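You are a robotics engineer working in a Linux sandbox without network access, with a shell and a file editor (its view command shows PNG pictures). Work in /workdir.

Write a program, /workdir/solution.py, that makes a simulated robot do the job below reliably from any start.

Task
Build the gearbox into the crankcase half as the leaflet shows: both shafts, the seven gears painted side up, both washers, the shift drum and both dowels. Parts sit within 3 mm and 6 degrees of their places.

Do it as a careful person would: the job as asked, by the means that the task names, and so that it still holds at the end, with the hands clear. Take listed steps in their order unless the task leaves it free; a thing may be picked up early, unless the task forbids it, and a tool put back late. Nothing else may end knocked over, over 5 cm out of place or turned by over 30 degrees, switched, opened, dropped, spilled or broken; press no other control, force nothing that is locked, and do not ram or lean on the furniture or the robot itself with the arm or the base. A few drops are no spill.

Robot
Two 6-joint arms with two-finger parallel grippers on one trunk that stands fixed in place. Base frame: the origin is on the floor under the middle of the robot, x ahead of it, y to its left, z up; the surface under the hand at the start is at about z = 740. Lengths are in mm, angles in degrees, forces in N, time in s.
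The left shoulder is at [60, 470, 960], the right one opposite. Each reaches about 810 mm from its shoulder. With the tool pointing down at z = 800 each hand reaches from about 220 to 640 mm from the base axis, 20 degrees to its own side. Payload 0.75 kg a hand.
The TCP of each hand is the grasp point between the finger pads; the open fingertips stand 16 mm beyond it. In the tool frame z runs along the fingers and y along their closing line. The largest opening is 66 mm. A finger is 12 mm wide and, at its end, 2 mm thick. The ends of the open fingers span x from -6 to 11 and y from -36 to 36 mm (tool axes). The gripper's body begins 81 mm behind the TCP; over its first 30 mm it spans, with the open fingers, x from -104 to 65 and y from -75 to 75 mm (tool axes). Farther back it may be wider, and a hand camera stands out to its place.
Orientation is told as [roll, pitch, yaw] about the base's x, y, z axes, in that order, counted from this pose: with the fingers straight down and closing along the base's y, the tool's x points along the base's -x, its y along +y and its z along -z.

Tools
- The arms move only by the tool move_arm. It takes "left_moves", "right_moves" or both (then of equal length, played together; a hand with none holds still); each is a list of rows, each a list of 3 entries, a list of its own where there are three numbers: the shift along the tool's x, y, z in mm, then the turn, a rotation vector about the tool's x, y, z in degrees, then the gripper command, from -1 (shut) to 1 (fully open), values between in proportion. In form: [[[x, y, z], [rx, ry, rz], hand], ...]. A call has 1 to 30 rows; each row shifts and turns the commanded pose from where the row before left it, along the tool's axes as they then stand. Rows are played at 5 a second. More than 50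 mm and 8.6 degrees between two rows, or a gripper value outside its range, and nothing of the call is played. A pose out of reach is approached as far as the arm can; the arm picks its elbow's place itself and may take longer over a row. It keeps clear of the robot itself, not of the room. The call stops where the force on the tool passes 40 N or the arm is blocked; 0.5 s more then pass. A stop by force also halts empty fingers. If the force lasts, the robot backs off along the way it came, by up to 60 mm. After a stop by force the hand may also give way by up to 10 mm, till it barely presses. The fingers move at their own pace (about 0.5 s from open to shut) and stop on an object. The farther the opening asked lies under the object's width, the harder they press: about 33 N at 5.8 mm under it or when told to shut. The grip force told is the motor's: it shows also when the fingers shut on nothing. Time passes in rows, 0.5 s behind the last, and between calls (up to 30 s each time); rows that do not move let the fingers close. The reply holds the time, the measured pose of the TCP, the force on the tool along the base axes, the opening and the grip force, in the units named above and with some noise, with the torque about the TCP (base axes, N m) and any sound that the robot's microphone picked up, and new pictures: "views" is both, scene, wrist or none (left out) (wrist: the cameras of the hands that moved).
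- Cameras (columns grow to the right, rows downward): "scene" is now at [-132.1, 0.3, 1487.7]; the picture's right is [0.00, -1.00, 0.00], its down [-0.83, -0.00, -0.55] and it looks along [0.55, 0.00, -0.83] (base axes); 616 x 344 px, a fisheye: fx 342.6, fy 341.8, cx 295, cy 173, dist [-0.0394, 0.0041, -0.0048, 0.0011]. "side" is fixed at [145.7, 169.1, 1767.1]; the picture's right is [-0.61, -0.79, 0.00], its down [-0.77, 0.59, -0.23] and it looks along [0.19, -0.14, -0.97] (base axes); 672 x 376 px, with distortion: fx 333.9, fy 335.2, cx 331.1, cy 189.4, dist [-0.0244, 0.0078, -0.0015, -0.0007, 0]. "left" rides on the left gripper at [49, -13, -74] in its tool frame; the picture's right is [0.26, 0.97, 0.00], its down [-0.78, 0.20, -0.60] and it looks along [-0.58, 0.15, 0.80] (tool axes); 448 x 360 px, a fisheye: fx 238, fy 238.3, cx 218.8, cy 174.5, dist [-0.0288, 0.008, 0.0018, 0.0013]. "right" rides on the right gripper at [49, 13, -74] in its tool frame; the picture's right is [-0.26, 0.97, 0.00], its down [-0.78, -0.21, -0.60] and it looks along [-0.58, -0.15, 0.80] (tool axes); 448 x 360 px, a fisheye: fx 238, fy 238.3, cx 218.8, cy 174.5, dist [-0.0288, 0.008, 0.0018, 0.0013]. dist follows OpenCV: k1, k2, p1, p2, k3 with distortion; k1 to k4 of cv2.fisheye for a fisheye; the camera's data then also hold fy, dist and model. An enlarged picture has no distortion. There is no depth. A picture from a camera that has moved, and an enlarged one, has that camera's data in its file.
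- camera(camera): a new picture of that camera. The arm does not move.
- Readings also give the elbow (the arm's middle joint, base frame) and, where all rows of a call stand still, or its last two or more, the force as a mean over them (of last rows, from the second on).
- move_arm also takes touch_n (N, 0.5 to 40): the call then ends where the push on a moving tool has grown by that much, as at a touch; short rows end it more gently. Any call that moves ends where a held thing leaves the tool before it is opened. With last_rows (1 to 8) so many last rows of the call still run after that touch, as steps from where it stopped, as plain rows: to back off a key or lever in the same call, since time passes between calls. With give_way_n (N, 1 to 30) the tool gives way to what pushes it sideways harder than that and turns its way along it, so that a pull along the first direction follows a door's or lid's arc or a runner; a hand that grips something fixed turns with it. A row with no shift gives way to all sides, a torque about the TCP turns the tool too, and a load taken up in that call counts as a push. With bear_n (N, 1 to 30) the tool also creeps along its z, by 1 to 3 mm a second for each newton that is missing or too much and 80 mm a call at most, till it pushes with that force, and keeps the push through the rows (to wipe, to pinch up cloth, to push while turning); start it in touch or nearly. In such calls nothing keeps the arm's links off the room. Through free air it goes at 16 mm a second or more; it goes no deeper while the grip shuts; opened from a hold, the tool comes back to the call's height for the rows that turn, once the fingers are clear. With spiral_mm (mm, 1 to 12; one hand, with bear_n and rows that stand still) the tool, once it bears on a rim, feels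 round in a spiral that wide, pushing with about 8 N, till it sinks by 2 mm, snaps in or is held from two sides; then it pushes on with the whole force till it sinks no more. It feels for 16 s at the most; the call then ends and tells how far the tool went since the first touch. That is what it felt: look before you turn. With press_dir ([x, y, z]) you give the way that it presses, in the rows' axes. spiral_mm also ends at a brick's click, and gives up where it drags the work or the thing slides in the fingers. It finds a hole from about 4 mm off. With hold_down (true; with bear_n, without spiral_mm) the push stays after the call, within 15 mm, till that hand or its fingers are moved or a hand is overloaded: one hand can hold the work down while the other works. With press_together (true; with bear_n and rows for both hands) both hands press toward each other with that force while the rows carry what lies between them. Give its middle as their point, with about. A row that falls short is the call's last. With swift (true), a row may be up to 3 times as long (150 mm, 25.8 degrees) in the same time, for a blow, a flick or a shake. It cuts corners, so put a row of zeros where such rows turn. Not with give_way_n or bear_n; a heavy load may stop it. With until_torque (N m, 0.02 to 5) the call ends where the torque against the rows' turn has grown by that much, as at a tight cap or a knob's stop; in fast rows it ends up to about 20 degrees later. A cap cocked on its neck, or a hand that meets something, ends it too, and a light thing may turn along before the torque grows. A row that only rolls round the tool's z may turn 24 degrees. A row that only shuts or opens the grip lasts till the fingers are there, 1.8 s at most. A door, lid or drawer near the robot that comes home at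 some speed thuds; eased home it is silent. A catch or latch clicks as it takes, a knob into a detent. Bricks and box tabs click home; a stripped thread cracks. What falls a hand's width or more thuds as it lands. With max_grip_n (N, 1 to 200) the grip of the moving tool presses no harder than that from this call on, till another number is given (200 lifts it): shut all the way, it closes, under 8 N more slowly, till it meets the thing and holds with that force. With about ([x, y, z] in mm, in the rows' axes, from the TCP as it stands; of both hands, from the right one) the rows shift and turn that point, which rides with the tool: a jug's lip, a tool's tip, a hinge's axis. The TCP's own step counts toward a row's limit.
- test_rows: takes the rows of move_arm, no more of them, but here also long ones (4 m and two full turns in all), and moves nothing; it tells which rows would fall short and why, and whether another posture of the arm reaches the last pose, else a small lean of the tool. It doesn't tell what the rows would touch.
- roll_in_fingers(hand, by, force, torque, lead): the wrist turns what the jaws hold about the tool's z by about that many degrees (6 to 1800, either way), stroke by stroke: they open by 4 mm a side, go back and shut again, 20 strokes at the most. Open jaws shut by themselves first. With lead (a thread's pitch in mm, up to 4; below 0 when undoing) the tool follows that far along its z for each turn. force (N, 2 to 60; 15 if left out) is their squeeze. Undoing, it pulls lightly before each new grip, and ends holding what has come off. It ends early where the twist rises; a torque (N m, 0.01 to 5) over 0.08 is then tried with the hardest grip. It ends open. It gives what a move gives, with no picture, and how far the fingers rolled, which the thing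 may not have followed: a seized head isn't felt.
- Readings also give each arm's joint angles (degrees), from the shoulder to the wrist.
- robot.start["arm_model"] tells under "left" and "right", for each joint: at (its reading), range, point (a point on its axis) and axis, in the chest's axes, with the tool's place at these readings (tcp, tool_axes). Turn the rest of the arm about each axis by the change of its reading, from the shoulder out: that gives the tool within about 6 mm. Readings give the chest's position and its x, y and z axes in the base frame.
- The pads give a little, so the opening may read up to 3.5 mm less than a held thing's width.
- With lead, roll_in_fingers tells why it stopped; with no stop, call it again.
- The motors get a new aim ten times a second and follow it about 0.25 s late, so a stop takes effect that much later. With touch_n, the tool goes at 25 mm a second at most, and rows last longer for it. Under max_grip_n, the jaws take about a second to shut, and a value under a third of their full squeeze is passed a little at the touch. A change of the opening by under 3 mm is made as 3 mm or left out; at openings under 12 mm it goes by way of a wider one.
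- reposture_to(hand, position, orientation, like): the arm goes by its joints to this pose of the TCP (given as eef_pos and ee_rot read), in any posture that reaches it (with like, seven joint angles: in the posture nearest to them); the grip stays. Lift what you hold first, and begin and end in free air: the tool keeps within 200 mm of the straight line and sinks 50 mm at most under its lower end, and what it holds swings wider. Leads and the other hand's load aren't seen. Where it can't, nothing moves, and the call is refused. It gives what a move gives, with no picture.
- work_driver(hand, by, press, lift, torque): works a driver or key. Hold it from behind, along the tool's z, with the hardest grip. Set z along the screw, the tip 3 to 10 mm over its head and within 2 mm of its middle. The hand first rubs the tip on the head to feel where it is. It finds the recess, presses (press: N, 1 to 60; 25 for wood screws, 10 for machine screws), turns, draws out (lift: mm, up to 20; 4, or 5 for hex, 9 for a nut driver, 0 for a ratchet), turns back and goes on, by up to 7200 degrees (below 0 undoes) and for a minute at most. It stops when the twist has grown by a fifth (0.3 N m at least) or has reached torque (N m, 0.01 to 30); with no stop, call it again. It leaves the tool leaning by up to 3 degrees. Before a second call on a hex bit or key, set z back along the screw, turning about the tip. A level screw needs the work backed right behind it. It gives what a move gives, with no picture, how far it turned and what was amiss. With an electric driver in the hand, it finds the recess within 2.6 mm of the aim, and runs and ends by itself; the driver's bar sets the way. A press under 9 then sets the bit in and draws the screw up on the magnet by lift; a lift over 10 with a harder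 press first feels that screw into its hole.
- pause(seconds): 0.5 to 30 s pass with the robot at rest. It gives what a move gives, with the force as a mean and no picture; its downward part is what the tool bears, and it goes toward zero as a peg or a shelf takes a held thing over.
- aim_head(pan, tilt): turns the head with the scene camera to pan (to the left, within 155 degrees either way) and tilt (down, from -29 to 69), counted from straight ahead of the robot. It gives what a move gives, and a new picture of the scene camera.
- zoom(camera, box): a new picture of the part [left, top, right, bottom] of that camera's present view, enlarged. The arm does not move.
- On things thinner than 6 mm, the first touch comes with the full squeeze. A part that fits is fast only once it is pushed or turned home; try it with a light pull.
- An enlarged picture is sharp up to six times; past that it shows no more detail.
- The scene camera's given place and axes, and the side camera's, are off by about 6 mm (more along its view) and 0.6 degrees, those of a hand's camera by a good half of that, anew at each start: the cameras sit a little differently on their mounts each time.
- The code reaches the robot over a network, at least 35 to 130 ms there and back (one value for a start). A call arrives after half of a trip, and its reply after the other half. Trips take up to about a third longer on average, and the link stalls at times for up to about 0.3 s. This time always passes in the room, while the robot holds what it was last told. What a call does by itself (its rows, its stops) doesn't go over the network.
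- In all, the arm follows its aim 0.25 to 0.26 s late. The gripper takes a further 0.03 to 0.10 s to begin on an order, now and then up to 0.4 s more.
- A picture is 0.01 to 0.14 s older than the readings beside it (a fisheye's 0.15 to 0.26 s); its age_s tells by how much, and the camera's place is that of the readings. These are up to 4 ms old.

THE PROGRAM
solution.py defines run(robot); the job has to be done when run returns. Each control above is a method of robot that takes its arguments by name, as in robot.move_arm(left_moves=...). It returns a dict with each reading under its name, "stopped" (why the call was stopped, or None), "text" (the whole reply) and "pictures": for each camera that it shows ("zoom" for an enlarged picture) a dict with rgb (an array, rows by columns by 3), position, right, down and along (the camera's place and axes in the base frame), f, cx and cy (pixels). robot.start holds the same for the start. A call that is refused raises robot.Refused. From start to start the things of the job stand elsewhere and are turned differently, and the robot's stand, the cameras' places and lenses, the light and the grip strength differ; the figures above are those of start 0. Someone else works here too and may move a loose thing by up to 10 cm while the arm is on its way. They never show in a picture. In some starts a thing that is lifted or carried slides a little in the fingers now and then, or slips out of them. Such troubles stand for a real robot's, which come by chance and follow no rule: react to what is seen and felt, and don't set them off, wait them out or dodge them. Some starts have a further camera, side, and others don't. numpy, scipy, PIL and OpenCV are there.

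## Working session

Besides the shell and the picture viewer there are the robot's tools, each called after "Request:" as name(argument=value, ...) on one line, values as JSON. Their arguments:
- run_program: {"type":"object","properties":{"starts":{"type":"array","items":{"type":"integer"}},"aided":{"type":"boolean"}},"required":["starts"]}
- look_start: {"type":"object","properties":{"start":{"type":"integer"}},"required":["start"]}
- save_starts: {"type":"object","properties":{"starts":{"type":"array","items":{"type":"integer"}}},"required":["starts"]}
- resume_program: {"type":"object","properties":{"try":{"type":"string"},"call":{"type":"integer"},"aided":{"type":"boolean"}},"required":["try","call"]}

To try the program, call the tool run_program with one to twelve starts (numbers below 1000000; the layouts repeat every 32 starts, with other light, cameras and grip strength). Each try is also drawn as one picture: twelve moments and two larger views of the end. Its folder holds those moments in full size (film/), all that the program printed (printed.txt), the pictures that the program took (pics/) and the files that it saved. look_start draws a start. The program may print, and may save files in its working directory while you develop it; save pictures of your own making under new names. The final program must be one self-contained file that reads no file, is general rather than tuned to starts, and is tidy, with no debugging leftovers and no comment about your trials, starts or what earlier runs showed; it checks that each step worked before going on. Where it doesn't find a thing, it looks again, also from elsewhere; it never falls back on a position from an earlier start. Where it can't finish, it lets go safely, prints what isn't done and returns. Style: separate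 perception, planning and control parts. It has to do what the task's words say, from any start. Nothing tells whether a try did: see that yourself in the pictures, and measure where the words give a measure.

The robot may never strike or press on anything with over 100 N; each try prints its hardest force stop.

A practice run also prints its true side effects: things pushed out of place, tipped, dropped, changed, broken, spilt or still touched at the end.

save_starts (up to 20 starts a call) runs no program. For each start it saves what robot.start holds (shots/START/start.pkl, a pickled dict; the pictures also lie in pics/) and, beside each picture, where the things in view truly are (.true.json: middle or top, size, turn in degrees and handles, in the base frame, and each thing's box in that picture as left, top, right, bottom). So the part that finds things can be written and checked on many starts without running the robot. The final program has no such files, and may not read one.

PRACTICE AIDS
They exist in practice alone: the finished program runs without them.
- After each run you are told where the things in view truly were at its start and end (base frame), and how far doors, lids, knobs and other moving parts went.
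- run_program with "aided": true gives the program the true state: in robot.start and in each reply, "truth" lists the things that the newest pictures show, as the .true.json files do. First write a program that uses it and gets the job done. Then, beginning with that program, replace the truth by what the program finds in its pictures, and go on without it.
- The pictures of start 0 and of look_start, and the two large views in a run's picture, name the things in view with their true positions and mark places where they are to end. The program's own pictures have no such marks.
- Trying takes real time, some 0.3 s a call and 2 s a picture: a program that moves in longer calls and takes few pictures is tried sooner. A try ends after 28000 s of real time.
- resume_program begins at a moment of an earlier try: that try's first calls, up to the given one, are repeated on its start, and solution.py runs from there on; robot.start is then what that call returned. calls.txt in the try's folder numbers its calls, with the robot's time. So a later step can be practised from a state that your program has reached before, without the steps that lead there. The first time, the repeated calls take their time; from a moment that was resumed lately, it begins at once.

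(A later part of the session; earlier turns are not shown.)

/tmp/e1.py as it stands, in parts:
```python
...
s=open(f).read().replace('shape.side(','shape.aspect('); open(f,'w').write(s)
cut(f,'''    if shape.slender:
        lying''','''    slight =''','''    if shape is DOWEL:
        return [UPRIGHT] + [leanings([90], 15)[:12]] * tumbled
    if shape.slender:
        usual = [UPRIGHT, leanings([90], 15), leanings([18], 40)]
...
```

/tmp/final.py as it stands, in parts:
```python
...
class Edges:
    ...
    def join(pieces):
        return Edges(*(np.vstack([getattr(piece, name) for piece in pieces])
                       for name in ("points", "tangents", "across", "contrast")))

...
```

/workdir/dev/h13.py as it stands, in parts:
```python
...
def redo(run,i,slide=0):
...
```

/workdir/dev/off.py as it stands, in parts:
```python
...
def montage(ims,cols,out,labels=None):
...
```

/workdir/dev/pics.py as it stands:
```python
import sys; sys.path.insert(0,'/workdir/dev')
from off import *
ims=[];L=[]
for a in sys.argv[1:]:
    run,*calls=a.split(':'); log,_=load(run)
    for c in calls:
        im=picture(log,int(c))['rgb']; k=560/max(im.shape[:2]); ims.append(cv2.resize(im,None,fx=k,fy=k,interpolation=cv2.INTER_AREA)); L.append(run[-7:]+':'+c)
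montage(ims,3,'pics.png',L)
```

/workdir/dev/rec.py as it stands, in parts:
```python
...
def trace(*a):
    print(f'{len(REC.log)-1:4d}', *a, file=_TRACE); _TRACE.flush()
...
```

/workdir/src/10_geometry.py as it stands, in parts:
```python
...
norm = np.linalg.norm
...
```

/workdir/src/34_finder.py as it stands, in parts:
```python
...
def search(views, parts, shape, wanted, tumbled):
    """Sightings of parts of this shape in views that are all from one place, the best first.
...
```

```bash
cd /workdir && python3 dev/pics.py 038_start278:499:513:519:528:604:652 && awk '$1>=645 && $1<=800' runs/038_start278/trace.txt | grep -v -E "sighting| look |comb" | cut -c1-165 | head -60
```

```text
 645 seated main shaft's washer 44 44 0.52 [-0.16 -0.02  0.77] [-0.01 -0.    1.  ]
 645 plan countershaft's washer right 1.7 3.3 lean 40 43 1 0.0 
 646     move 10 [-160.63  -21.55  817.22] miss [-1.55 -0.78 -3.24] F [0.6 1.7 4.3] lead [ 0.06 -0.39  0.42 -0.58 -0.59  0.4 ] w 66.0
 648 measure countershaft's washer 44 62 42 63 0.81 [-151.85  -28.9   753.34] [ 0.77 -0.55  0.32] moved [-2.14  1.94 -0.31]
 650     move 8 [-140.08  -35.32  815.27] miss [-1.41 -1.04  0.69] F [0.7 2.3 2.3] lead [-0.15 -0.66  0.36  0.42 -0.09 -0.37] w 66.0
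 652 measure countershaft's washer 26 67 42 47 0.82 [-149.93  -30.62  753.76] [-0.82  0.57  0.01] moved [ 1.92 -1.71  0.43]
 654     move 8 [-162.04  -23.69  814.67] miss [-0.27  1.71 -0.99] F [1.  3.7 2.9] lead [-0.   -0.18 -0.37 -0.27 -0.01 -0.03] w 66.0
 656 measure countershaft's washer 45 61 42 62 0.79 [-151.94  -28.8   753.45] [ 0.76 -0.56  0.32] moved [-2.01  1.82 -0.32]
 659 REFUSED reposture_to it found no way there; nothing moved
 659     move 1 [-176.98  -28.7   800.92] miss [-198.79 -113.47  -43.3 ] F [ 3.1  9.2 -5.2] lead [0. 0. 0. 0. 0. 0.] w 34.1
 660     move 6 [-176.04  -25.8   884.31] miss [ -0.94  -2.89 -17.9 ] F [-0.5 -1.3 -5.1] lead [-0.02  0.29 -1.09  0.32  0.8   0.05] w 34.1
 661 TROUBLE countershaft's washer a pose was out of reach
 662     move 1 [-107.77  -53.7   891.09] miss [ -0.4   -3.78 -17.23] F [-5.7 -5.5  0.7] lead [-0.12  1.68 -0.69 -0.61  0.38  1.02] w 66.0
 665     move 1 [-169.26  -51.63  910.46] miss [ -0.98  -2.01 -15.55] F [6.  8.8 0.4] lead [ 0.5   0.24 -0.36 -1.52  0.36  2.1 ] w 66.0
 667 inspected countershaft's washer [-151.76  -27.58  752.63] 0.75 [-150.4   -27.82  753.7 ] [-0.83  0.56 -0.  ]
 667 plan countershaft's washer right 1.8 3.3 lean 40 43 1 0.0 
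 668     move 3 [-159.33  -14.43  832.48] miss [ -2.78  -5.48 -18.26] F [-0.7  1.   4.5] lead [-0.12  1.96 -0.21 -0.03  0.29  0.25] w 66.0
 670 measure countershaft's washer 46 62 44 63 0.82 [-151.88  -28.94  753.35] [ 0.77 -0.54  0.33] moved [-2.3  -0.56 -0.35]
 672     move 7 [-139.21  -30.45  834.01] miss [ -2.56  -6.16 -17.73] F [2.1 0.9 2.9] lead [-0.14  1.47  0.48 -0.6  -0.62  0.47] w 66.0
 674 measure countershaft's washer 26 66 41 48 0.4 [-150.62  -31.3   753.64] [-0.82  0.58  0.  ] moved [ 1.26 -2.35  0.29]
 676     move 7 [-160.47  -18.01  831.4 ] miss [ -2.47  -4.53 -17.27] F [-0.3  0.4  2.7] lead [-0.13  2.   -0.31 -0.05  0.24  0.34] w 66.0
 678 measure countershaft's washer 45 64 44 64 0.82 [-151.76  -28.65  753.33] [ 0.77 -0.55  0.32] moved [-1.14  2.64 -0.3 ]
 681 STOPPED stopped (right hand): the arm was blocked (hand on the robot's body); the commanded pose is now the measured one
 681     move 1 [-249.32  -50.76  805.36] miss [-134.75 -100.9   -42.15] F [ 0.8 -1.4  2.6] lead [-0.07  0.   -0.    0.09 -0.08 -0.06] w 34.1
 682     move 6 [-249.13  -49.87  874.62] miss [-0.19 -0.89 -4.54] F [ 0.3 -1.2 -6.6] lead [-0.   -1.12 -0.64  0.24  0.24 -0.47] w 34.1
 683 TROUBLE countershaft's washer a pose was out of reach
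 685     move 1 [-149.15  -74.78  945.06] miss [-0.02 -0.95 -6.35] F [-7.5 -7.8 -2.7] lead [-0.08  0.51 -0.52 -0.19  0.14  0.26] w 66.0
 688     move 3 [-144.77  -43.6   862.36] miss [-1.63 -2.27 -6.45] F [1.7 1.3 4.2] lead [-0.12  0.42  0.26 -0.12 -0.36 -0.07] w 66.0
 690 inspected countershaft's washer [-150.73  -28.19  753.71] 0.78 [-150.93  -29.81  753.73] [-0.81  0.58 -0.03]
 690 plan countershaft's washer right 1.9 3.3 lean 42 43 1 0.0 
 691     move 7 [-160.08  -20.17  821.64] miss [-2.48 -1.34 -7.68] F [0.7 2.8 3. ] lead [ 0.08  0.52  0.14 -0.25 -0.16  0.04] w 66.0
 693 measure countershaft's washer 48 62 45 63 0.82 [-151.89  -29.05  753.39] [ 0.76 -0.54  0.36] moved [-1.77  1.34 -0.37]
 695     move 9 [-140.36  -34.65  822.47] miss [-1.98 -2.31 -6.17] F [0.1 0.8 3.4] lead [-0.    0.21  0.44 -0.16 -0.57 -0.07] w 66.0
 697 measure countershaft's washer 20 68 41 48 0.6 [-150.38  -31.14  753.59] [-0.82  0.58  0.  ] moved [ 1.51 -2.09  0.2 ]
 699     move 7 [-159.97  -19.96  822.16] miss [-2.77 -2.48 -8.13] F [0.2 0.3 3. ] lead [ 0.03  0.33  0.55 -0.21 -0.47  0.35] w 66.0
 701 measure countershaft's washer 46 62 43 63 0.81 [-151.72  -28.72  753.23] [ 0.77 -0.55  0.33] moved [-1.34  2.43 -0.36]
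 704 STOPPED stopped (right hand): the arm was blocked (hand on the robot's body); the commanded pose is now the measured one
 704     move 1 [-180.25  -28.76  811.73] miss [-197.69 -118.61  -52.35] F [ 0.9 -1.6 -0.3] lead [ 0.08  0.03 -0.08  0.14  0.04 -0.24] w 34.1
 705     move 5 [-179.25  -27.65  874.18] miss [-1.   -1.11 -7.5 ] F [ 0.1 -1.7 -6.2] lead [ 0.02 -1.19 -0.73  0.35  0.34 -0.53] w 34.1
 706 TROUBLE countershaft's washer a pose was out of reach
 707     move 1 [-104.06  -72.79  919.3 ] miss [-0.9  -0.94 -8.04] F [-10.4  -9.5  -2. ] lead [-0.07  0.56 -0.5   0.02  0.26  0.34] w 66.0
 710     move 1 [-163.84  -80.55  887.19] miss [-0.24 -1.37 -5.7 ] F [ 7.7  6.5 -0.6] lead [ 0.18 -0.95 -0.17 -0.7  -0.04  0.64] w 66.0
 712 inspected countershaft's washer [-151.42  -27.9   752.87] 0.6 [-149.62  -28.7   753.42] [ 0.71 -0.65  0.28]
 713     move 1 [-124.12   23.68  902.  ] miss [ 0.24 -2.15 -7.82] F [ -9.7 -10.2  -1.6] lead [ 0.05  0.54 -0.7  -0.16  0.44  0.03] w 66.0
 716     move 1 [-134.15  -82.55  917.82] miss [-1.33 -0.38 -8.07] F [ 7.6  7.3 -0.8] lead [ 0.12 -0.97 -0.01 -0.5  -0.34  0.62] w 66.0
 718 inspected countershaft's washer [-148.5   -29.25  753.63] 0.54 [-151.03  -28.22  753.32] [-0.86  0.41  0.31]
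 718 plan countershaft's washer right 1.1 4.0 lean 18 49 1 0.0 
 719     move 4 [-142.65  -32.34  823.64] miss [-2.69 -1.32 -8.2 ] F [2.6 1.2 3.6] lead [ 0.08  0.83 -0.23 -0.22  0.13  0.01] w 66.0
 721 measure countershaft's washer 27 87 82 85 0.89 [-152.15  -28.51  754.14] [ 0.82 -0.57  0.01] moved [-1.82 -0.46  1.  ]
 722     move 4 [-140.83  -29.51  867.37] miss [ 0.75 -1.59 -0.84] F [-0.6 -1.2 -5. ] lead [ 0.1  -1.76 -0.31 -0.66 -0.07  0.87] w 66.0
 723 TROUBLE countershaft's washer it cannot be taken as planned
 723 plan countershaft's washer right 1.8 3.3 lean 40 43 1 0.0 
 724     move 5 [-159.5   -19.37  821.47] miss [ -3.49  -1.69 -10.01] F [1.2 1.7 3.2] lead [ 0.11  0.82  0.07 -0.06 -0.19  0.06] w 66.0
 726 measure countershaft's washer 47 63 45 63 0.81 [-151.76  -28.91  753.77] [ 0.77 -0.55  0.33] moved [-1.26  0.74 -0.38]
 728     move 10 [-139.89  -32.82  821.92] miss [-1.84 -3.78 -8.32] F [1.7 1.  3.1] lead [-0.12  0.58  0.27 -0.08 -0.17 -0.15] w 66.0
 730 measure countershaft's washer 27 66 40 46 0.82 [-150.5   -30.95  754.08] [-0.82  0.57  0.  ] moved [ 1.26 -2.04  0.31]
 732     move 7 [-160.44  -20.13  819.68] miss [-2.43 -2.13 -8.55] F [0.2 2.  3.2] lead [-0.02  0.7   0.06 -0.08 -0.05  0.11] w 66.0
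 734 measure countershaft's washer 45 64 43 64 0.82 [-151.83  -28.93  753.71] [ 0.77 -0.55  0.33] moved [-1.33  2.02 -0.37]
 737     move 1 [-208.73   -4.92  827.64] miss [-6.9  -4.13  9.05] F [ 0.3 -1.   2.1] lead [ 0.   -0.68  0.38  0.04 -0.22  0.06] w 41.0
 738     move 4 [-219.18  -22.44  864.74] miss [-0.03  0.49 -0.05] F [10.2 17.5 -1.8] lead [ 0.06 -2.49 -0.47  0.05  0.3  -0.05] w 41.0
```

View /workdir/view/pics.png

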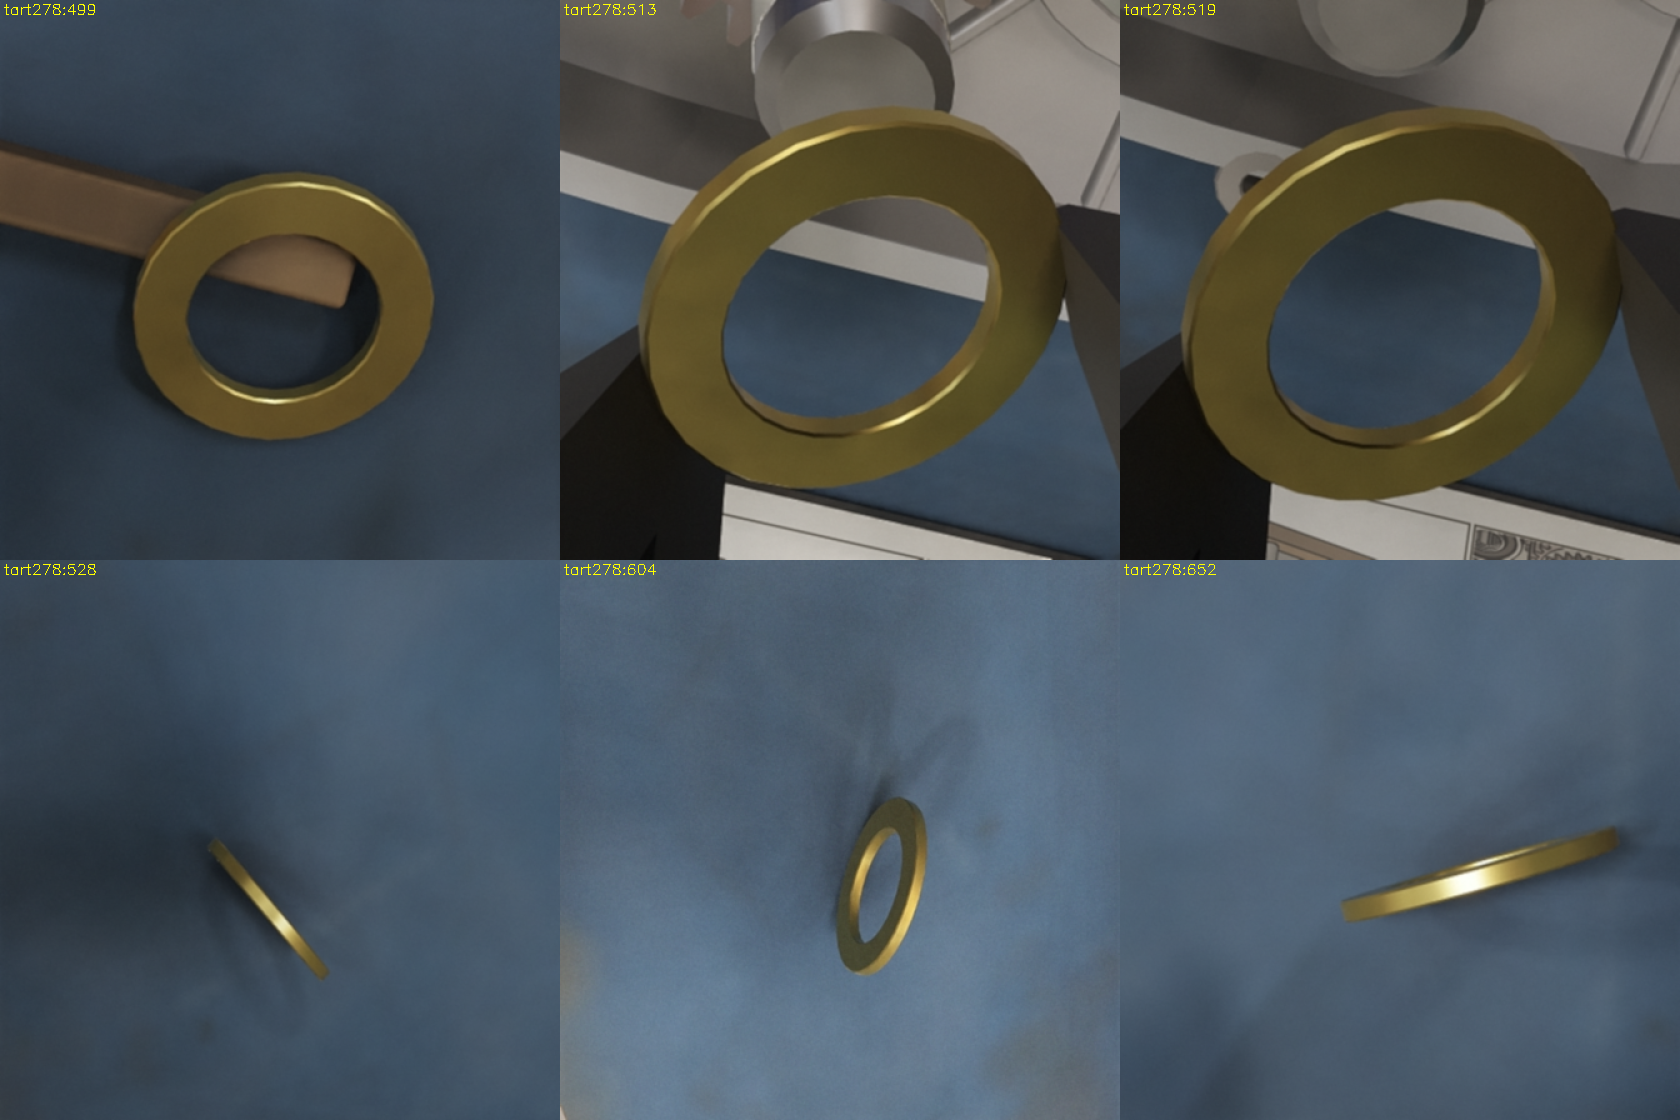

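```bash
cd /workdir && cat > dev/wz2.py <<'EOF'
import re,glob,sys,numpy as np,collections
def vec(s): return np.array([float(x) for x in s.split()])
rows=[]
for f in sorted(sum((glob.glob(f'runs/{r}_start*/trace.txt') for r in sys.argv[1:]),[])):
    L=open(f).read().split('\n'); name=None; others=[]
    for i,l in enumerate(L):
        m=re.match(r'\s*\d+ plan (.*?) (left|right) ',l)
        if m: name=m.group(1); plan=l
        if ' measure ' in l: meas=l
        if ' at part ' in l and name and 'washer' in name:
            gm=re.search(r'gripped (\S+) \[(.*?)\]',L[i+1])
            if not gm: continue
            out='ok'; held=''
            for x in L[i+2:i+70]:
                if re.match(r'\s*\d+ plan ',x): break
                if ' held ' in x and 'turn' in x and not held: held=' '.join(re.search(r'washer (\d+) (\d+)',x).groups())
                if 'TROUBLE' in x: out=x.split('TROUBLE')[1][-28:]; break
            ax=vec(re.findall(r'\[(.*?)\]',meas)[1]) if len(re.findall(r'\[(.*?)\]',meas))>1 else np.zeros(3)
            rows.append((float(gm.group(1)),f[5:17],float(l.split()[3]),np.degrees(np.arccos(min(1,abs(ax[2])))),held,out))
rows.sort()
print(sorted(collections.Counter(r[0] for r in rows).items()))
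for r in rows:
    if 5<r[0]<25.85 or r[0]>26.8: print('%.1f %s left %.1f tilt %.0f held %s | %s'%r)
print('tilted', [(r[0],r[2],round(r[3]),r[5][:3]) for r in rows if r[3]>8])
EOF
python3 dev/wz2.py 023 024 025 026 029 035 037 038 | cut -c1-2500; grep -h " held \(main shaft\|countershaft\|shift drum\) " runs/02[3-9]_start*/trace.txt runs/03*_start*/trace.txt | python3 -c "
import sys,re,numpy as np
n=0
for l in sys.stdin:
    m=re.search(r'held (.*?) (\d+) (\d+) shift \[(.*?)\]',l)
    if not m: continue
    n+=1; s=np.array([float(x) for x in m.group(4).split()]); sh=int(m.group(2))/max(1,int(m.group(3)))
    if np.linalg.norm(s)>7 or sh<0.55: print(m.group(1),m.group(2),m.group(3),round(sh,2),s.round(1))
print(n)"
```

```text
shift drum 125 245 0.51 [ 2.5 -0.1 -1.7]
shift drum 133 259 0.51 [-8.  -0.6  1.6]
shift drum 129 259 0.5 [0.  0.1 0. ]
shift drum 123 248 0.5 [-0.2  1.4  0.1]
main shaft 52 98 0.53 [ 1.6  1.3 -0.5]
shift drum 138 263 0.52 [0.6 0.  3. ]
shift drum 136 263 0.52 [-0.1 -0.1  0.3]
shift drum 138 264 0.52 [3.5 0.1 4.3]
countershaft 67 185 0.36 [16.   1.  40.6]
countershaft 128 137 0.93 [ 59.4  -2.2 -38.7]
shift drum 144 240 0.6 [0.3 0.4 7.1]
main shaft 101 141 0.72 [-33.2  -0.6  18.7]
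shift drum 91 235 0.39 [ 0.3  1.4 -2.1]
shift drum 153 236 0.65 [ 0.  -0.7 18.6]
countershaft 128 174 0.74 [ 4.2 -0.2  9.7]
main shaft 108 138 0.78 [ 6.8  0.8 11.2]
main shaft 117 141 0.83 [ 6.7  0.4 -2.1]
main shaft 118 142 0.83 [ 6.8  0.4 -2.2]
countershaft 127 150 0.85 [41.4  0.8  3.2]
main shaft 79 169 0.47 [ 8.7 -0.7 39.9]
341Traceback (most recent call last):
  File "/workdir/dev/wz2.py", line 16, in <module>
    if ' held ' in x and 'turn' in x and not held: held=' '.join(re.search(r'washer (\d+) (\d+)',x).groups())
                                                                 ^^^^^^^^^^^^^^^^^^^^^^^^^^^^^^^^^^^^^^^^^
AttributeError: 'NoneType' object has no attribute 'groups'
```

```bash
cd /workdir && sed -n '/^def spare_seats/,$p' src/40_planning.py | head -150; grep -n "class Fit" -A22 src/30_perception.py; grep -n "def like_poses" -A12 src/*.py; grep -n "^def settled" -A22 src/34_finder.py; grep -n "^def measure_closely" -A16 src/34_finder.py; grep -n "class Part" -A32 src/22_parts.py; cat dev/rec.py | sed -n '/def show/,/^def /p'
```

```text
def spare_seats(relief, shape, tilt):
    """Free places where a part can be put down at this tilt, the nearest to the case first."""
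    if shape.length > 50 and tilt == 0:
        return free_holes(relief, shape)
    places, free = grid(np.arange(-185, 200, 11), np.arange(-280, 270, 15), [MAT_Z]), []
    for R in leanings([tilt]):
        hull = (shape.hull[::5] - shape.middle) @ R.T
        under = places[:, None] + hull
        inside = (under[..., 0].min(1) > MAT[0] + 30) & (under[..., 1].max(1) < MAT[3] - 30)
        for place in places[inside & (relief.height(under, 18) <= MAT_Z).all(1)]:
            free.append(Pose(place - R @ shape.middle - UP * hull[:, 2].min(), R))
    nearness = [-norm(pose.apply(shape.middle) - CASE_MIDDLE) for pose in free]
    ends = np.array([[*pose.apply(shape.middle), *pose.axis * 80] for pose in free])
    return [Seat(free[k], free[k].p[2]) for k in distinct_best(nearness, ends, 55 if tilt == 90 else 28, 150)]


def plan_aside(takes, relief, seats, onward, limit=np.inf):
    """The cheapest carry from one of these ranked stances to one of these seats.

    onward(pose, limit) tells the cost of what is left to do with the part in that pose."""
    best = None
    for seat in seats if takes else []:
        limit, least = min(limit, cost_of(best) - 0.5), takes[0].cost + takes[0].grasp.cost
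        rest = onward(seat.pose, limit - least)
        if least + rest < limit:
            best = cheapest(takes, lambda s: Carry(s, seat_stance(s.model, relief, seat, s.grasp), seat, rest),
                            limit) or best
    return best


def plan_carry(models, relief, shape, pose, seat):
    """The next carry on a part's way to its seat: straight there, or to where another grasp can take over."""
    def straight_there(start, limit):
        return cheapest(leaves, lambda s: Carry(pick_stance(s.model, relief, start, s.grasp), s, seat), limit)

    def by_relay(start, limit):
        return 1.5 + cost_of(straight_there(start, min(limit - 1.5, fair_cost() + (12 if awkward else 4))))

    def fair_cost():
        return leaves[0].cost + 4 * bool(resting_tilt(shape, pose))

    if shape in GEARS.values() and pose.axis[2] < 0.35:
        return plan_righting(models, relief, shape, pose)
    options, leaves, takes, best = list(product(models, usual_grasps(shape, pose))), [], [], None
    for awkward in (False, True):
        batch = [(model, grasp) for model, grasp in options if (grasp.cost >= AWKWARD) == awkward]
        leaves = ranked(leaves + [seat_stance(model, relief, seat, grasp) for model, grasp in batch
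                                  if grasp.grip.fits_in])
        if not leaves:
            continue
        best = straight_there(pose, cost_of(best)) or best
        if cost_of(best) > fair_cost() + 2.5:
            takes = ranked(takes + [pick_stance(model, relief, pose, grasp) for model, grasp in batch])
            for tilt in {0, resting_tilt(shape, pose)}:
                able = [take for take in takes if abs(angle_between(take.grasp.held.axis, -UP) - tilt) < 60]
                best = plan_aside(able[:30], relief, spare_seats(relief, shape, tilt), by_relay, cost_of(best)) or best
        if cost_of(best) < fair_cost() + 4:
            break
    return best


def plan_righting(models, relief, shape, pose):
    """The next carry for a gear that is not painted side up: it is stood on its edge, and then laid down."""
    def takes(start, goal, most_lean):
        tilt = angle_between(start.axis, UP)
        tilts = [t for t in range(-174, 181, 6) if max(abs(abs(t) - tilt), abs(abs(t) - goal)) < most_lean]
        usual = [grasp for grasp in grasps(shape, tilts) if grasp.cost == 0]
        return ranked(pick_stance(model, relief, start, grasp) for model, grasp in product(models, usual))

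    def onward(start, limit):
        tilt = round(angle_between(start.axis, UP))
        return tilt / 8 + (tilt / 8 < limit and min(map(cost_of, takes(start, max(0, tilt - 90), 50)), default=np.inf))

    best = None
    for goal in (0, 90, 180):
        seats = spare_seats(relief, shape, goal)
        best = plan_aside(takes(pose, goal, 57), relief, seats, onward, cost_of(best)) or best
    return best


def plan_clearing(models, relief, part, clear_of, limit):
    """A carry that takes this part well away from a place; None if there is none under the limit."""
    options = product(models, usual_grasps(part.shape, part.pose))
    takes = ranked(pick_stance(model, relief, part.pose, grasp) for model, grasp in options)
    seats = spare_seats(relief, part.shape, resting_tilt(part.shape, part.pose))
    away = [seat for seat in seats if norm((seat.pose.apply(part.shape.middle) - clear_of)[:2]) > 80]
    return plan_aside(takes[:30], relief, away, lambda *_: 0, limit)


def roomier_shifts(relief, hull):
    """Level shifts that take a part with this hull freely to where it has more room, the best first."""
    def caught(shift, margin):
        return (relief.height(hull + shift, margin) > hull[:, 2] + 3).mean()

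    def cramped(shift):
        return sum(caught(shift, margin) for margin in (3, 10, 18)) + norm(shift) / 300

    still = np.zeros(3)
    free = [way * length for way in circle(16) for length in (15, 30, 45, 65)
            if all(caught(way * step, -2) <= caught(still, -2) for step in range(5, length + 1, 5))]
    return sorted((shift for shift in free if cramped(shift) < cramped(still) - 0.1), key=cramped)


def plan_drag(models, relief, shape, pose):
    """A way to draw a part out of a tight place; None if there is none."""
    def stays_clear(stance, shift):
        tools = [stance.tool.shifted(shift * share) for share in (0.3, 0.6, 1)]
        return all(gripper_clearance(relief, tool, 0, 0) > 0 and within_limits(stance.model.joints(tool), 1.5)
                   for tool in tools)

    if shape.slender and abs(pose.axis[2]) > 0.7:
        return None
    hull = pose.apply(shape.hull)
    spot = Pose([*pose.apply(shape.middle)[:2], hull[:, 2].max()])
    leans = [(tilt, 0) for tilt in range(-40, 41, 10)] + [(0, roll) for roll in (-30, -20, 20, 30)]
    touches = [Grasp(shape, Grip(0, 0), Pose([PINCH[0] + tilt / 10, 0, FINGERTIP],
                                             turn([roll, 0, 0]) @ tool_turn(tilt).T)) for tilt, roll in leans]
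    stances = ranked(best_stance(model, relief, touch, tools_round(spot, touch.held), HOVER, (0,), None)
                     for model, touch in product(models, touches))
    options = product(roomier_shifts(relief, hull)[:16], stances)
    return next((Drag(stance, shift) for shift, stance in options if stays_clear(stance, shift)), None)


def straight(model, start, end, step=20.0):
    """Postures along a straight line of the tool, without the first; None if one is out of reach."""
    change = start.change_to(end)
    count = int(max(norm(change[:3]) / step, norm(change[3:]) / 5)) + 1
    postures = [model.joints(start.towards(end, (k + 1) / count)) for k in range(count)]
    return postures if within_limits(np.array(postures)).all() else None


def lifted(model, tool, level):
    """The tool's pose at a height of at least `level`, drawn in as far as reach demands."""
    inward = unit((model.foot.p - tool.p) * [1, 1, 0])
    for retreat in range(0, 130, 10):
        pose = tool.raised(max(0, level - tool.p[2])).shifted(inward * retreat)
        if within_limits(model.joints(pose)):
            return pose
    return None


def drawn_in(model, relief, q, points, weight):
    """Postures from q on in which elbow and wrist alone bring a load so near that the shoulder can raise it."""
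    def torque(posture):
        own, levers = gravity_loads(model.hand, posture)
        return abs(own[1] + weight * levers[1])

    def free(posture):
        placed = model.tool(posture).apply(points)
        return within_limits(posture) and (placed[:, 2] > relief.height(placed, 10) + 5).all()
126:class Fit:
127-    """A pose that was fitted to pictures, and how many of the expected edge points agree."""
128-    pose: Pose
129-    information: np.ndarray
130-    matched: int
131-    expected: int
132-
133-    @property
134-    def share(self):
135-        return self.matched / (self.expected + 8)
136-
137-    @property
138-    def evidence(self):
139-        return self.matched - 0.3 * (self.expected - self.matched)
140-
141-
142-def stiffness(*spreads):
143-    return np.diag(1 / np.square(np.array(spreads, float)))
144-
145-
146-def align(views, outline, guess, prior, reaches):
147-    """Moves a thing from the guessed pose till its edges meet those in the pictures.
148-
src/40_planning.py:208:def like_poses(shape, pose):
src/40_planning.py-209-    """The poses that come to the same: either end of a dowel or a washer that has tipped over may be its top."""
src/40_planning.py-210-    return [pose] + [shape.end_for_end(pose)] * bool(shape in (DOWEL, WASHER) and pose.axis[2] < 0.7)
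src/40_planning.py-211-
src/40_planning.py-212-
src/40_planning.py-213-def resting_tilt(shape, pose):
src/40_planning.py-214-    """The tilt at which a part that has this pose is best put down."""
src/40_planning.py-215-    return 90 if shape.slender and abs(pose.axis[2]) < 0.7 else 0
src/40_planning.py-216-
src/40_planning.py-217-
src/40_planning.py-218-def spare_seats(relief, shape, tilt):
src/40_planning.py-219-    """Free places where a part can be put down at this tilt, the nearest to the case first."""
src/40_planning.py-220-    if shape.length > 50 and tilt == 0:
68:def settled(relief, shape, pose):
69-    """A part that is on its side takes the tilt at which its middle is lowest. Others stay as they are."""
70-    if not lies(shape, pose):
71-        return pose
72-    level, middle = unit(np.cross(UP, pose.axis)), pose.apply(shape.middle)
73-    turns = [turn(level * tilt) @ pose.R for tilt in np.arange(-10, 10.1, 0.5)]
74-    poses = [Pose(lowered(relief, shape, R, middle[None])[0][0], R) for R in turns]
75-    return min(poses, key=lambda pose: pose.apply(shape.middle)[2])
76-
77-
78-def wariness(pose):
79-    """How much it speaks against a part that its colour goes on round it; the crankcase is of steel too."""
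80-    return 0.3 if pose.p[2] > BOARD_Z + 15 else 0.7
81-
82-
83-def sweep(view, shape, R, origins, spacing):
84-    """Of origins near one another, those where the view may show a part with this turn, and how well it does."""
85-    if len(origins) == 0:
86-        return origins, np.zeros(0)
87-    middle = Pose(np.median(origins, 0), R)
88-    eye = middle.local(view.pose.p)
89-    side = shape.aspect(eye)
90-
174:def measure_closely(view, relief, shape, pose):
175-    """Fits the part to a close view. Of two poses that look alike, the true one rests on the ground."""
176-    fits = [measure_resting([view], shape, guess, 1.5) for guess in (pose, *mirrored(view, shape, pose))]
177-    return max(fits, key=lambda fit: fit.share - 0.04 * min(6, abs(sunk_by(relief, shape, fit.pose))))
178-
179-
180-def likeness(view, shape, pose):
181-    """From 0 to 1, how much of the part's edges and colour the view shows in this pose."""
182-    def share(points, colours, unseen=0.0):
183-        points = pose.apply(points)
184-        tints = sample(view.tint(colours), view.project(points[view.sees(points)]))
185-        return (tints.sum() + unseen) / (len(tints) + 0.1)
186-
187-    eye = pose.local(view.pose.p)
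188-    side, whole = shape.aspect(eye), shape.features(eye, view.scale(pose.p)).placed(pose)
189-    edges = whole[view.sees(whole.points)]
190-    if len(edges) < 3:
268:class Part:
269-    """A part of the gearbox, where it belongs and where it was last seen."""
270-
271-    def __init__(self, name, shape, place, height, mouth, carrier=None):
272-        self.name, self.shape = name, shape
273-        self.seat = Seat(Pose((*place, height)), mouth, carrier)
274-        self.pose = self.last_seen = None
275-        self.fitted, self.drags = False, 0
276-
277-    @property
278-    def middle(self):
279-        return self.pose.apply(self.shape.middle)
280-
281-    def hides(self, points, eye):
282-        if self.pose is None:
283-            return np.zeros(len(points), bool)
284-        return self.shape.hides(self.pose.local(points), self.pose.local(eye), 1.0)
285-
286-    def is_at(self, point):
287-        return self.shape.contains(self.pose.local(point), 6)
288-
289-    def is_over(self, shape, pose):
290-        """Whether it is in the way of a part that goes straight up from this pose, or down into it."""
291-        hull = self.pose.local(pose.apply(shape.hull))
292-        return any(self.shape.contains(hull + self.pose.R[2] * rise, -1.5).any() for rise in range(6, 40, 6))
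293-
294-
295-def gearbox():
296-    """All parts in the order of the leaflet."""
297-    foot = BEARING_Z - 15.6
298-    main = Part("main shaft", MAIN_SHAFT, MAIN_BEARING, foot, BEARING_Z)
299-    counter = Part("countershaft", COUNTERSHAFT, COUNTER_BEARING, foot, BEARING_Z)
300-
```

```bash
cd /workdir && sed -i "s/if ' held ' in x and 'turn' in x and not held:/if ' held ' in x and 'washer' in x and 'turn' in x and not held:/" dev/wz2.py && python3 dev/wz2.py 023 024 025 026 029 035 037 038 | cut -c1-2500; cat dev/rec.py | head -70; ls dev/h*.py dev/f*.py; grep -l "measure_held" dev/*.py
```

```text
[(0.0, 3), (1.2, 1), (23.7, 1), (25.4, 1), (25.5, 1), (25.6, 2), (25.8, 3), (25.9, 17), (26.0, 38), (26.1, 29), (26.2, 39), (26.3, 24), (26.4, 19), (26.5, 10), (26.6, 3), (34.0, 1), (34.1, 1), (34.2, 4), (34.3, 3)]
23.7 029_start214 left -4.2 tilt 22 held  |  holding it left the fingers
25.4 038_start278 left -4.1 tilt 22 held 21 77 | t be made out in the fingers
25.5 037_start265 left -0.2 tilt 74 held 25 80 | ok
25.6 035_start235 left -1.5 tilt 22 held 63 82 | t has shifted in the fingers
25.6 037_start267 left -2.3 tilt 22 held 48 82 | ok
25.8 024_start102 left -1.2 tilt 0 held 33 86 | ok
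25.8 037_start266 left -3.5 tilt 0 held 77 85 | ok
25.8 037_start266 left -0.3 tilt 0 held 71 83 | ok
34.0 035_start242 left -0.1 tilt 0 held  | ok
34.1 024_start87/ left 0.8 tilt 0 held  | ok
34.2 024_start102 left 0.3 tilt 0 held  |  it does not find its way in
34.2 024_start114 left -0.6 tilt 0 held  | ok
34.2 029_start230 left -1.4 tilt 0 held  | ok
34.2 038_start279 left -0.7 tilt 0 held  | ok
34.3 023_start70/ left -0.6 tilt 0 held  | ok
34.3 037_start262 left -0.5 tilt 0 held  | ok
34.3 038_start274 left 0.5 tilt 0 held  | ok
tilted [(1.2, -2.2, 44, ' fi'), (23.7, -4.2, 22, ' ho'), (25.4, -4.1, 22, 't b'), (25.5, -0.2, 74, 'ok'), (25.6, -1.5, 22, 't h'), (25.6, -2.3, 22, 'ok'), (25.9, -2.8, 23, 'ok'), (25.9, -3.2, 22, ' ho'), (25.9, -0.2, 16, 'ok'), (25.9, -4.2, 16, 'ok'), (25.9, -0.3, 31, 'ok'), (26.0, -3.1, 22, 'ok'), (26.0, -3.4, 18, 'ok'), (26.0, -3.4, 18, 'ok'), (26.1, -3.8, 23, 'ok'), (26.1, -2.0, 30, 'ok'), (26.1, -4.6, 28, 'ok'), (26.1, -1.6, 30, 'ok'), (26.2, -1.6, 8, ' ho'), (26.2, 0.5, 18, 'ok'), (26.2, -3.3, 16, 'ok'), (26.2, -3.5, 18, 'ok'), (26.2, -4.0, 14, 'ok'), (26.2, 0.1, 18, 'ok'), (26.2, -1.3, 30, 'ok'), (26.2, -4.6, 16, 'ok'), (26.2, -2.6, 18, 'ok'), (26.2, 0.1, 18, 'ok'), (26.3, -3.7, 18, 'ok'), (26.3, -3.8, 16, 'ok'), (26.4, -2.7, 20, 'ok'), (26.4, -1.9, 30, 'ok'), (26.5, -4.3, 18, 'ok'), (26.6, -1.6, 90, 'was'), (26.6, -3.1, 18, 'ok')]
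# ---- development only: records all calls, so that a try can be replayed offline ----
import pickle as _pickle, time as _time, traceback as _tb
np.set_printoptions(linewidth=200, suppress=True, precision=2)
_TRACE = open('trace.txt', 'w')
def _strip(r):
    r = dict(r)
    r['pictures'] = {n: {k: v for k, v in p.items() if k != 'rgb'} for n, p in r.get('pictures', {}).items()}
    return r
class Recorder:
    def __init__(s, robot):
        s._r = robot; s.start = robot.start; s.Refused = robot.Refused
        s.log = [('start', {}, _strip(robot.start))]; s.notes = []; s.truth = {}; s.t0 = _time.time()
        s._truth(robot.start)
    def _truth(s, r):
        if r.get('truth'): s.truth = r['truth']
    def __getattr__(s, name):
        def call(**k):
            if _time.time() - s.t0 > 5000: raise TimeoutError('dev time cap')
            try: r = getattr(s._r, name)(**k)
            except s.Refused as e:
                s.log.append((name, k, {'refused': str(e)})); trace('REFUSED', name, e); raise
            s.log.append((name, k, _strip(r))); s._truth(r)
            if r.get('stopped'): trace('STOPPED', r['stopped'])
            return r
        return call
    def note(s, *a): s.notes.append((len(s.log) - 1,) + a)
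    def save(s): _pickle.dump((s.log, s.notes), open('log.pkl', 'wb'))
REC = None
def trace(*a):
    print(f'{len(REC.log)-1:4d}', *a, file=_TRACE); _TRACE.flush()
def run(robot):
    global REC
    REC = Recorder(robot)
    try: main(REC)
    except Exception: print(_tb.format_exc()[-1500:]); trace(_tb.format_exc())
    finally: REC.save(); print('calls', len(REC.log), 'real', round(_time.time() - REC.t0), 'cpu', round(_time.process_time()), 'MB', __import__('resource').getrusage(0).ru_maxrss // 1024)
dev/f1.py
dev/f10.py
dev/f2.py
dev/f3.py
dev/f4.py
dev/f5.py
dev/f6.py
dev/f7.py
dev/f8.py
dev/f9.py
dev/falls.py
dev/fd.py
dev/final.py
dev/fits.py
dev/h1.py
dev/h10.py
dev/h11.py
dev/h12.py
dev/h13.py
dev/h2.py
dev/h3.py
dev/h4.py
dev/h5.py
dev/h6.py
dev/h7.py
dev/h8.py
dev/h9.py
dev/exp8.py
dev/h10.py
dev/h11.py
dev/h12.py
dev/h13.py
dev/h4.py
dev/h5.py
dev/h6.py
dev/h7.py
dev/h8.py
dev/h9.py
dev/replay.py
dev/solution_036.py
dev/w1.py
```

```bash
cd /workdir && cat dev/h13.py; sed -n '/^def show/,/^def /p' dev/base.py dev/rec.py | head -20; grep -n "class Grip" -A16 src/22_parts.py; grep -n "^WASHER\|def washer" -A14 src/22_parts.py | head -50
```

```text
exec(open('/workdir/dev/fd.py').read())
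def redo(run,i,slide=0):
    log,notes=load(run); n=[n for n in notes if n[0]==i and n[1]=='fit'][0]; k=n[7]; cam=Pose(n[3],n[4]); tool=Pose(*k['tool']); guess=Pose(*k['guess']).raised(slide)
    shape=[p for p in gearbox() if p.name==n[2]][0].shape; bl=[Fingers(tool,k['width'])]
    view=View(picture(log,i-1),cam,k['balance'],bl); close=View(picture(log,i),cam,k['balance'],bl); t0=time.time()
    sunk = [guess.raised(-depth) for depth in ((0, 16, 32) if shape.length > 50 else (0,))]
    starts = [start for pose in sunk for start in slid_poses(view, shape, tool, pose, 9, range(-36, 37, 12))]
    r = measure_held(view, shape, tool, guess, starts); rough=r.pose
    starts = [start for pose in (guess, rough) for start in slid_poses(close, shape, tool, pose, 2.5)]
    fit = f1 = measure_held(close, shape, tool, guess, starts)
    if fit.share < 0.7:
        slid = [guess.shifted(tool.R @ shift) for shift in grid([-5, 0, 5], [0], [-5, 0, 5])]
        slid += [guess.raised(-depth) for depth in range(10, 41, 5) if shape.length > 50]
        starts = [start for pose in slid for start in slid_poses(close, shape, tool, pose, 2.5, range(-24, 25, 12))]
        fit = measure_held(close, shape, tool, guess, [fit.pose, *starts])
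    print(run,i,n[2],'rough',r.matched,r.expected,rough.p-guess.p,'first',f1.matched,f1.expected,f1.pose.p-guess.p,'final',fit.matched,fit.expected,fit.pose.p-guess.p,'old',n[5]-guess.p,round(time.time()-t0))
    return [draw(close,shape,fit.pose,str(i),450),draw(view,shape,rough,'plain',450)]
if __name__=='__main__':
    ims=sum((redo(*[a.split(':')[0]]+[int(x) for x in a.split(':')[1:]]) for a in sys.argv[1:]),[]); montage(ims,4,'h13.png')
def show(part, view, pose, **k):
    k = {a: (b.p, b.R) if isinstance(b, Pose) else b for a, b in k.items()}
    REC.note('fit', part.name, view.pose.p, view.pose.R, pose.p, pose.R, k, view.project(visible_edges(part.shape, view, pose).points))
def true_poses(job, truth):
22:class Grip:
23-    """A place to pinch a part: the height on it, its width there, and how bad the place is.
24-
25-    For a thin rim, the fingertips are first set down on what lies at the height `ledge`, or go past it.
26-    gaps are the openings to try on the way there, on each side. With one finger in the bore,
27-    the part's axis lies at `offset` along the closing line."""
28-    height: float
29-    width: float
30-    cost: float = 0.0
31-    ledge: float = None
32-    gaps: tuple = (7, 3.5)
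33-    offset: float = 0.0
34-
35-    @property
36-    def fits_in(self):
37-        """Whether a part that is held like this can be put in its place."""
38-        return (self.ledge or 0) <= 0 and not self.offset
171:def washer():
172-    """From afar its bore looks a little wider than it is. Where it mirrors the light, it looks white."""
173-    def outline(outer, inner, top, brass):
174-        brass = np.array(brass)
175-        return [(0.2, outer, -brass, 1), (top, outer, -brass, -1), (top, inner, brass, 1), (0.2, inner, brass, -1)]
176-
177-    rings = outline(13.65, 9.15, 1.9, [(0.57, 0.42, -0.71), (0.25, 0.22, 0.12)])
178-    details = outline(13.72, 8.95, 1.8, [(0.46, 0.31, -0.83), (0.36, 0.3, 0.05)])
179-    grips = [Grip(1, 27.3, 0.0, 0), Grip(1, 27.3, 1.5, -4), *(Grip(1, 6.0, 5.0, 0, (5,), at) for at in (10.7, -10.7))]
180-    colours = (Colour((36, 70), (8, 70)), Colour(saturation=(0, 25), brightness=(160, 1000)))
181-    return Shape([(0, 13.7), (2, 13.7)], 9.0, rings, [], grips, [(2, 11.4)], colours, (5.0, details))
182-
183-
184-def dowel():
185-    """From the side it shows as a bar with lengthwise shading."""
--
246:WASHER = washer()
247-DOWEL = dowel()
248-DRUM = drum()
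249-
250-
251-@dataclass
252-class Seat:
253-    """Where a part rests. On its way down it meets the seat with its origin at the height `mouth`.
254-
255-    Gears and washers go over the part `carrier`."""
256-    pose: Pose
257-    mouth: float
258-    carrier: object = None
259-
260-    @property
```

```bash
cd /workdir && grep -H " held countershaft 67 185\| held main shaft 108 138\| held countershaft 128 174\| held shift drum 153 236\| held main shaft 101 141\|held countershaft 127 150\|held countershaft 128 137" runs/*/trace.txt | cut -c1-120; cat > dev/h14.py <<'EOF'
exec(open('/workdir/dev/h13.py').read().replace("if __name__","if 0 and __name__"))
import multiprocessing as mp
def job(a): return redo(a.split(':')[0],int(a.split(':')[1]))
if __name__=='__main__':
    with mp.Pool(2) as p: ims=sum(p.map(job,sys.argv[1:]),[])
    montage(ims,4,'h13.png')
EOF
OMP_NUM_THREADS=1 python3 dev/h14.py 038_start277:69
```

```text
runs/025_start64/trace.txt: 101 held countershaft 67 185 shift [16.03  0.97 40.59] turn [-0.51  8.1   0.06] w 16.2
runs/025_start64/trace.txt: 104 held countershaft 128 137 shift [ 59.38  -2.23 -38.73] turn [ 1.16 46.91 -0.74] w 16.2
runs/025_start67/trace.txt:  84 held main shaft 101 141 shift [-33.23  -0.62  18.67] turn [ -0.1  -42.19   0.08] w 16.2
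runs/026_start80/trace.txt:  68 held main shaft 101 141 shift [ 0.08  0.21 -1.01] turn [-0.14 -0.44  0.02] w 16.1
runs/026_start97/trace.txt: 543 held shift drum 153 236 shift [ 0.   -0.67 18.65] turn [ 0.67 -0.05  0.  ] w 34.4
runs/029_start230/trace.txt: 111 held countershaft 128 174 shift [ 4.2  -0.16  9.67] turn [ 0.14 -1.15 -0.03] w 16.1
runs/032_start105/trace.txt:  68 held main shaft 108 138 shift [ 6.78  0.81 11.15] turn [-0.43  0.91  0.16] w 16.1
runs/037_start258/trace.txt: 110 held countershaft 127 150 shift [41.35  0.76  3.23] turn [-0.59 29.59  0.14] w 16.0
038_start277 69 main shaft rough 71 144 [ 0.19 -0.81 -0.38] first 65 138 [-0.73 -0.65 -0.23] final 79 169 [  1.4    0.48 -41.7 ] old [  1.4    0.48 -41.7 ] 12
```

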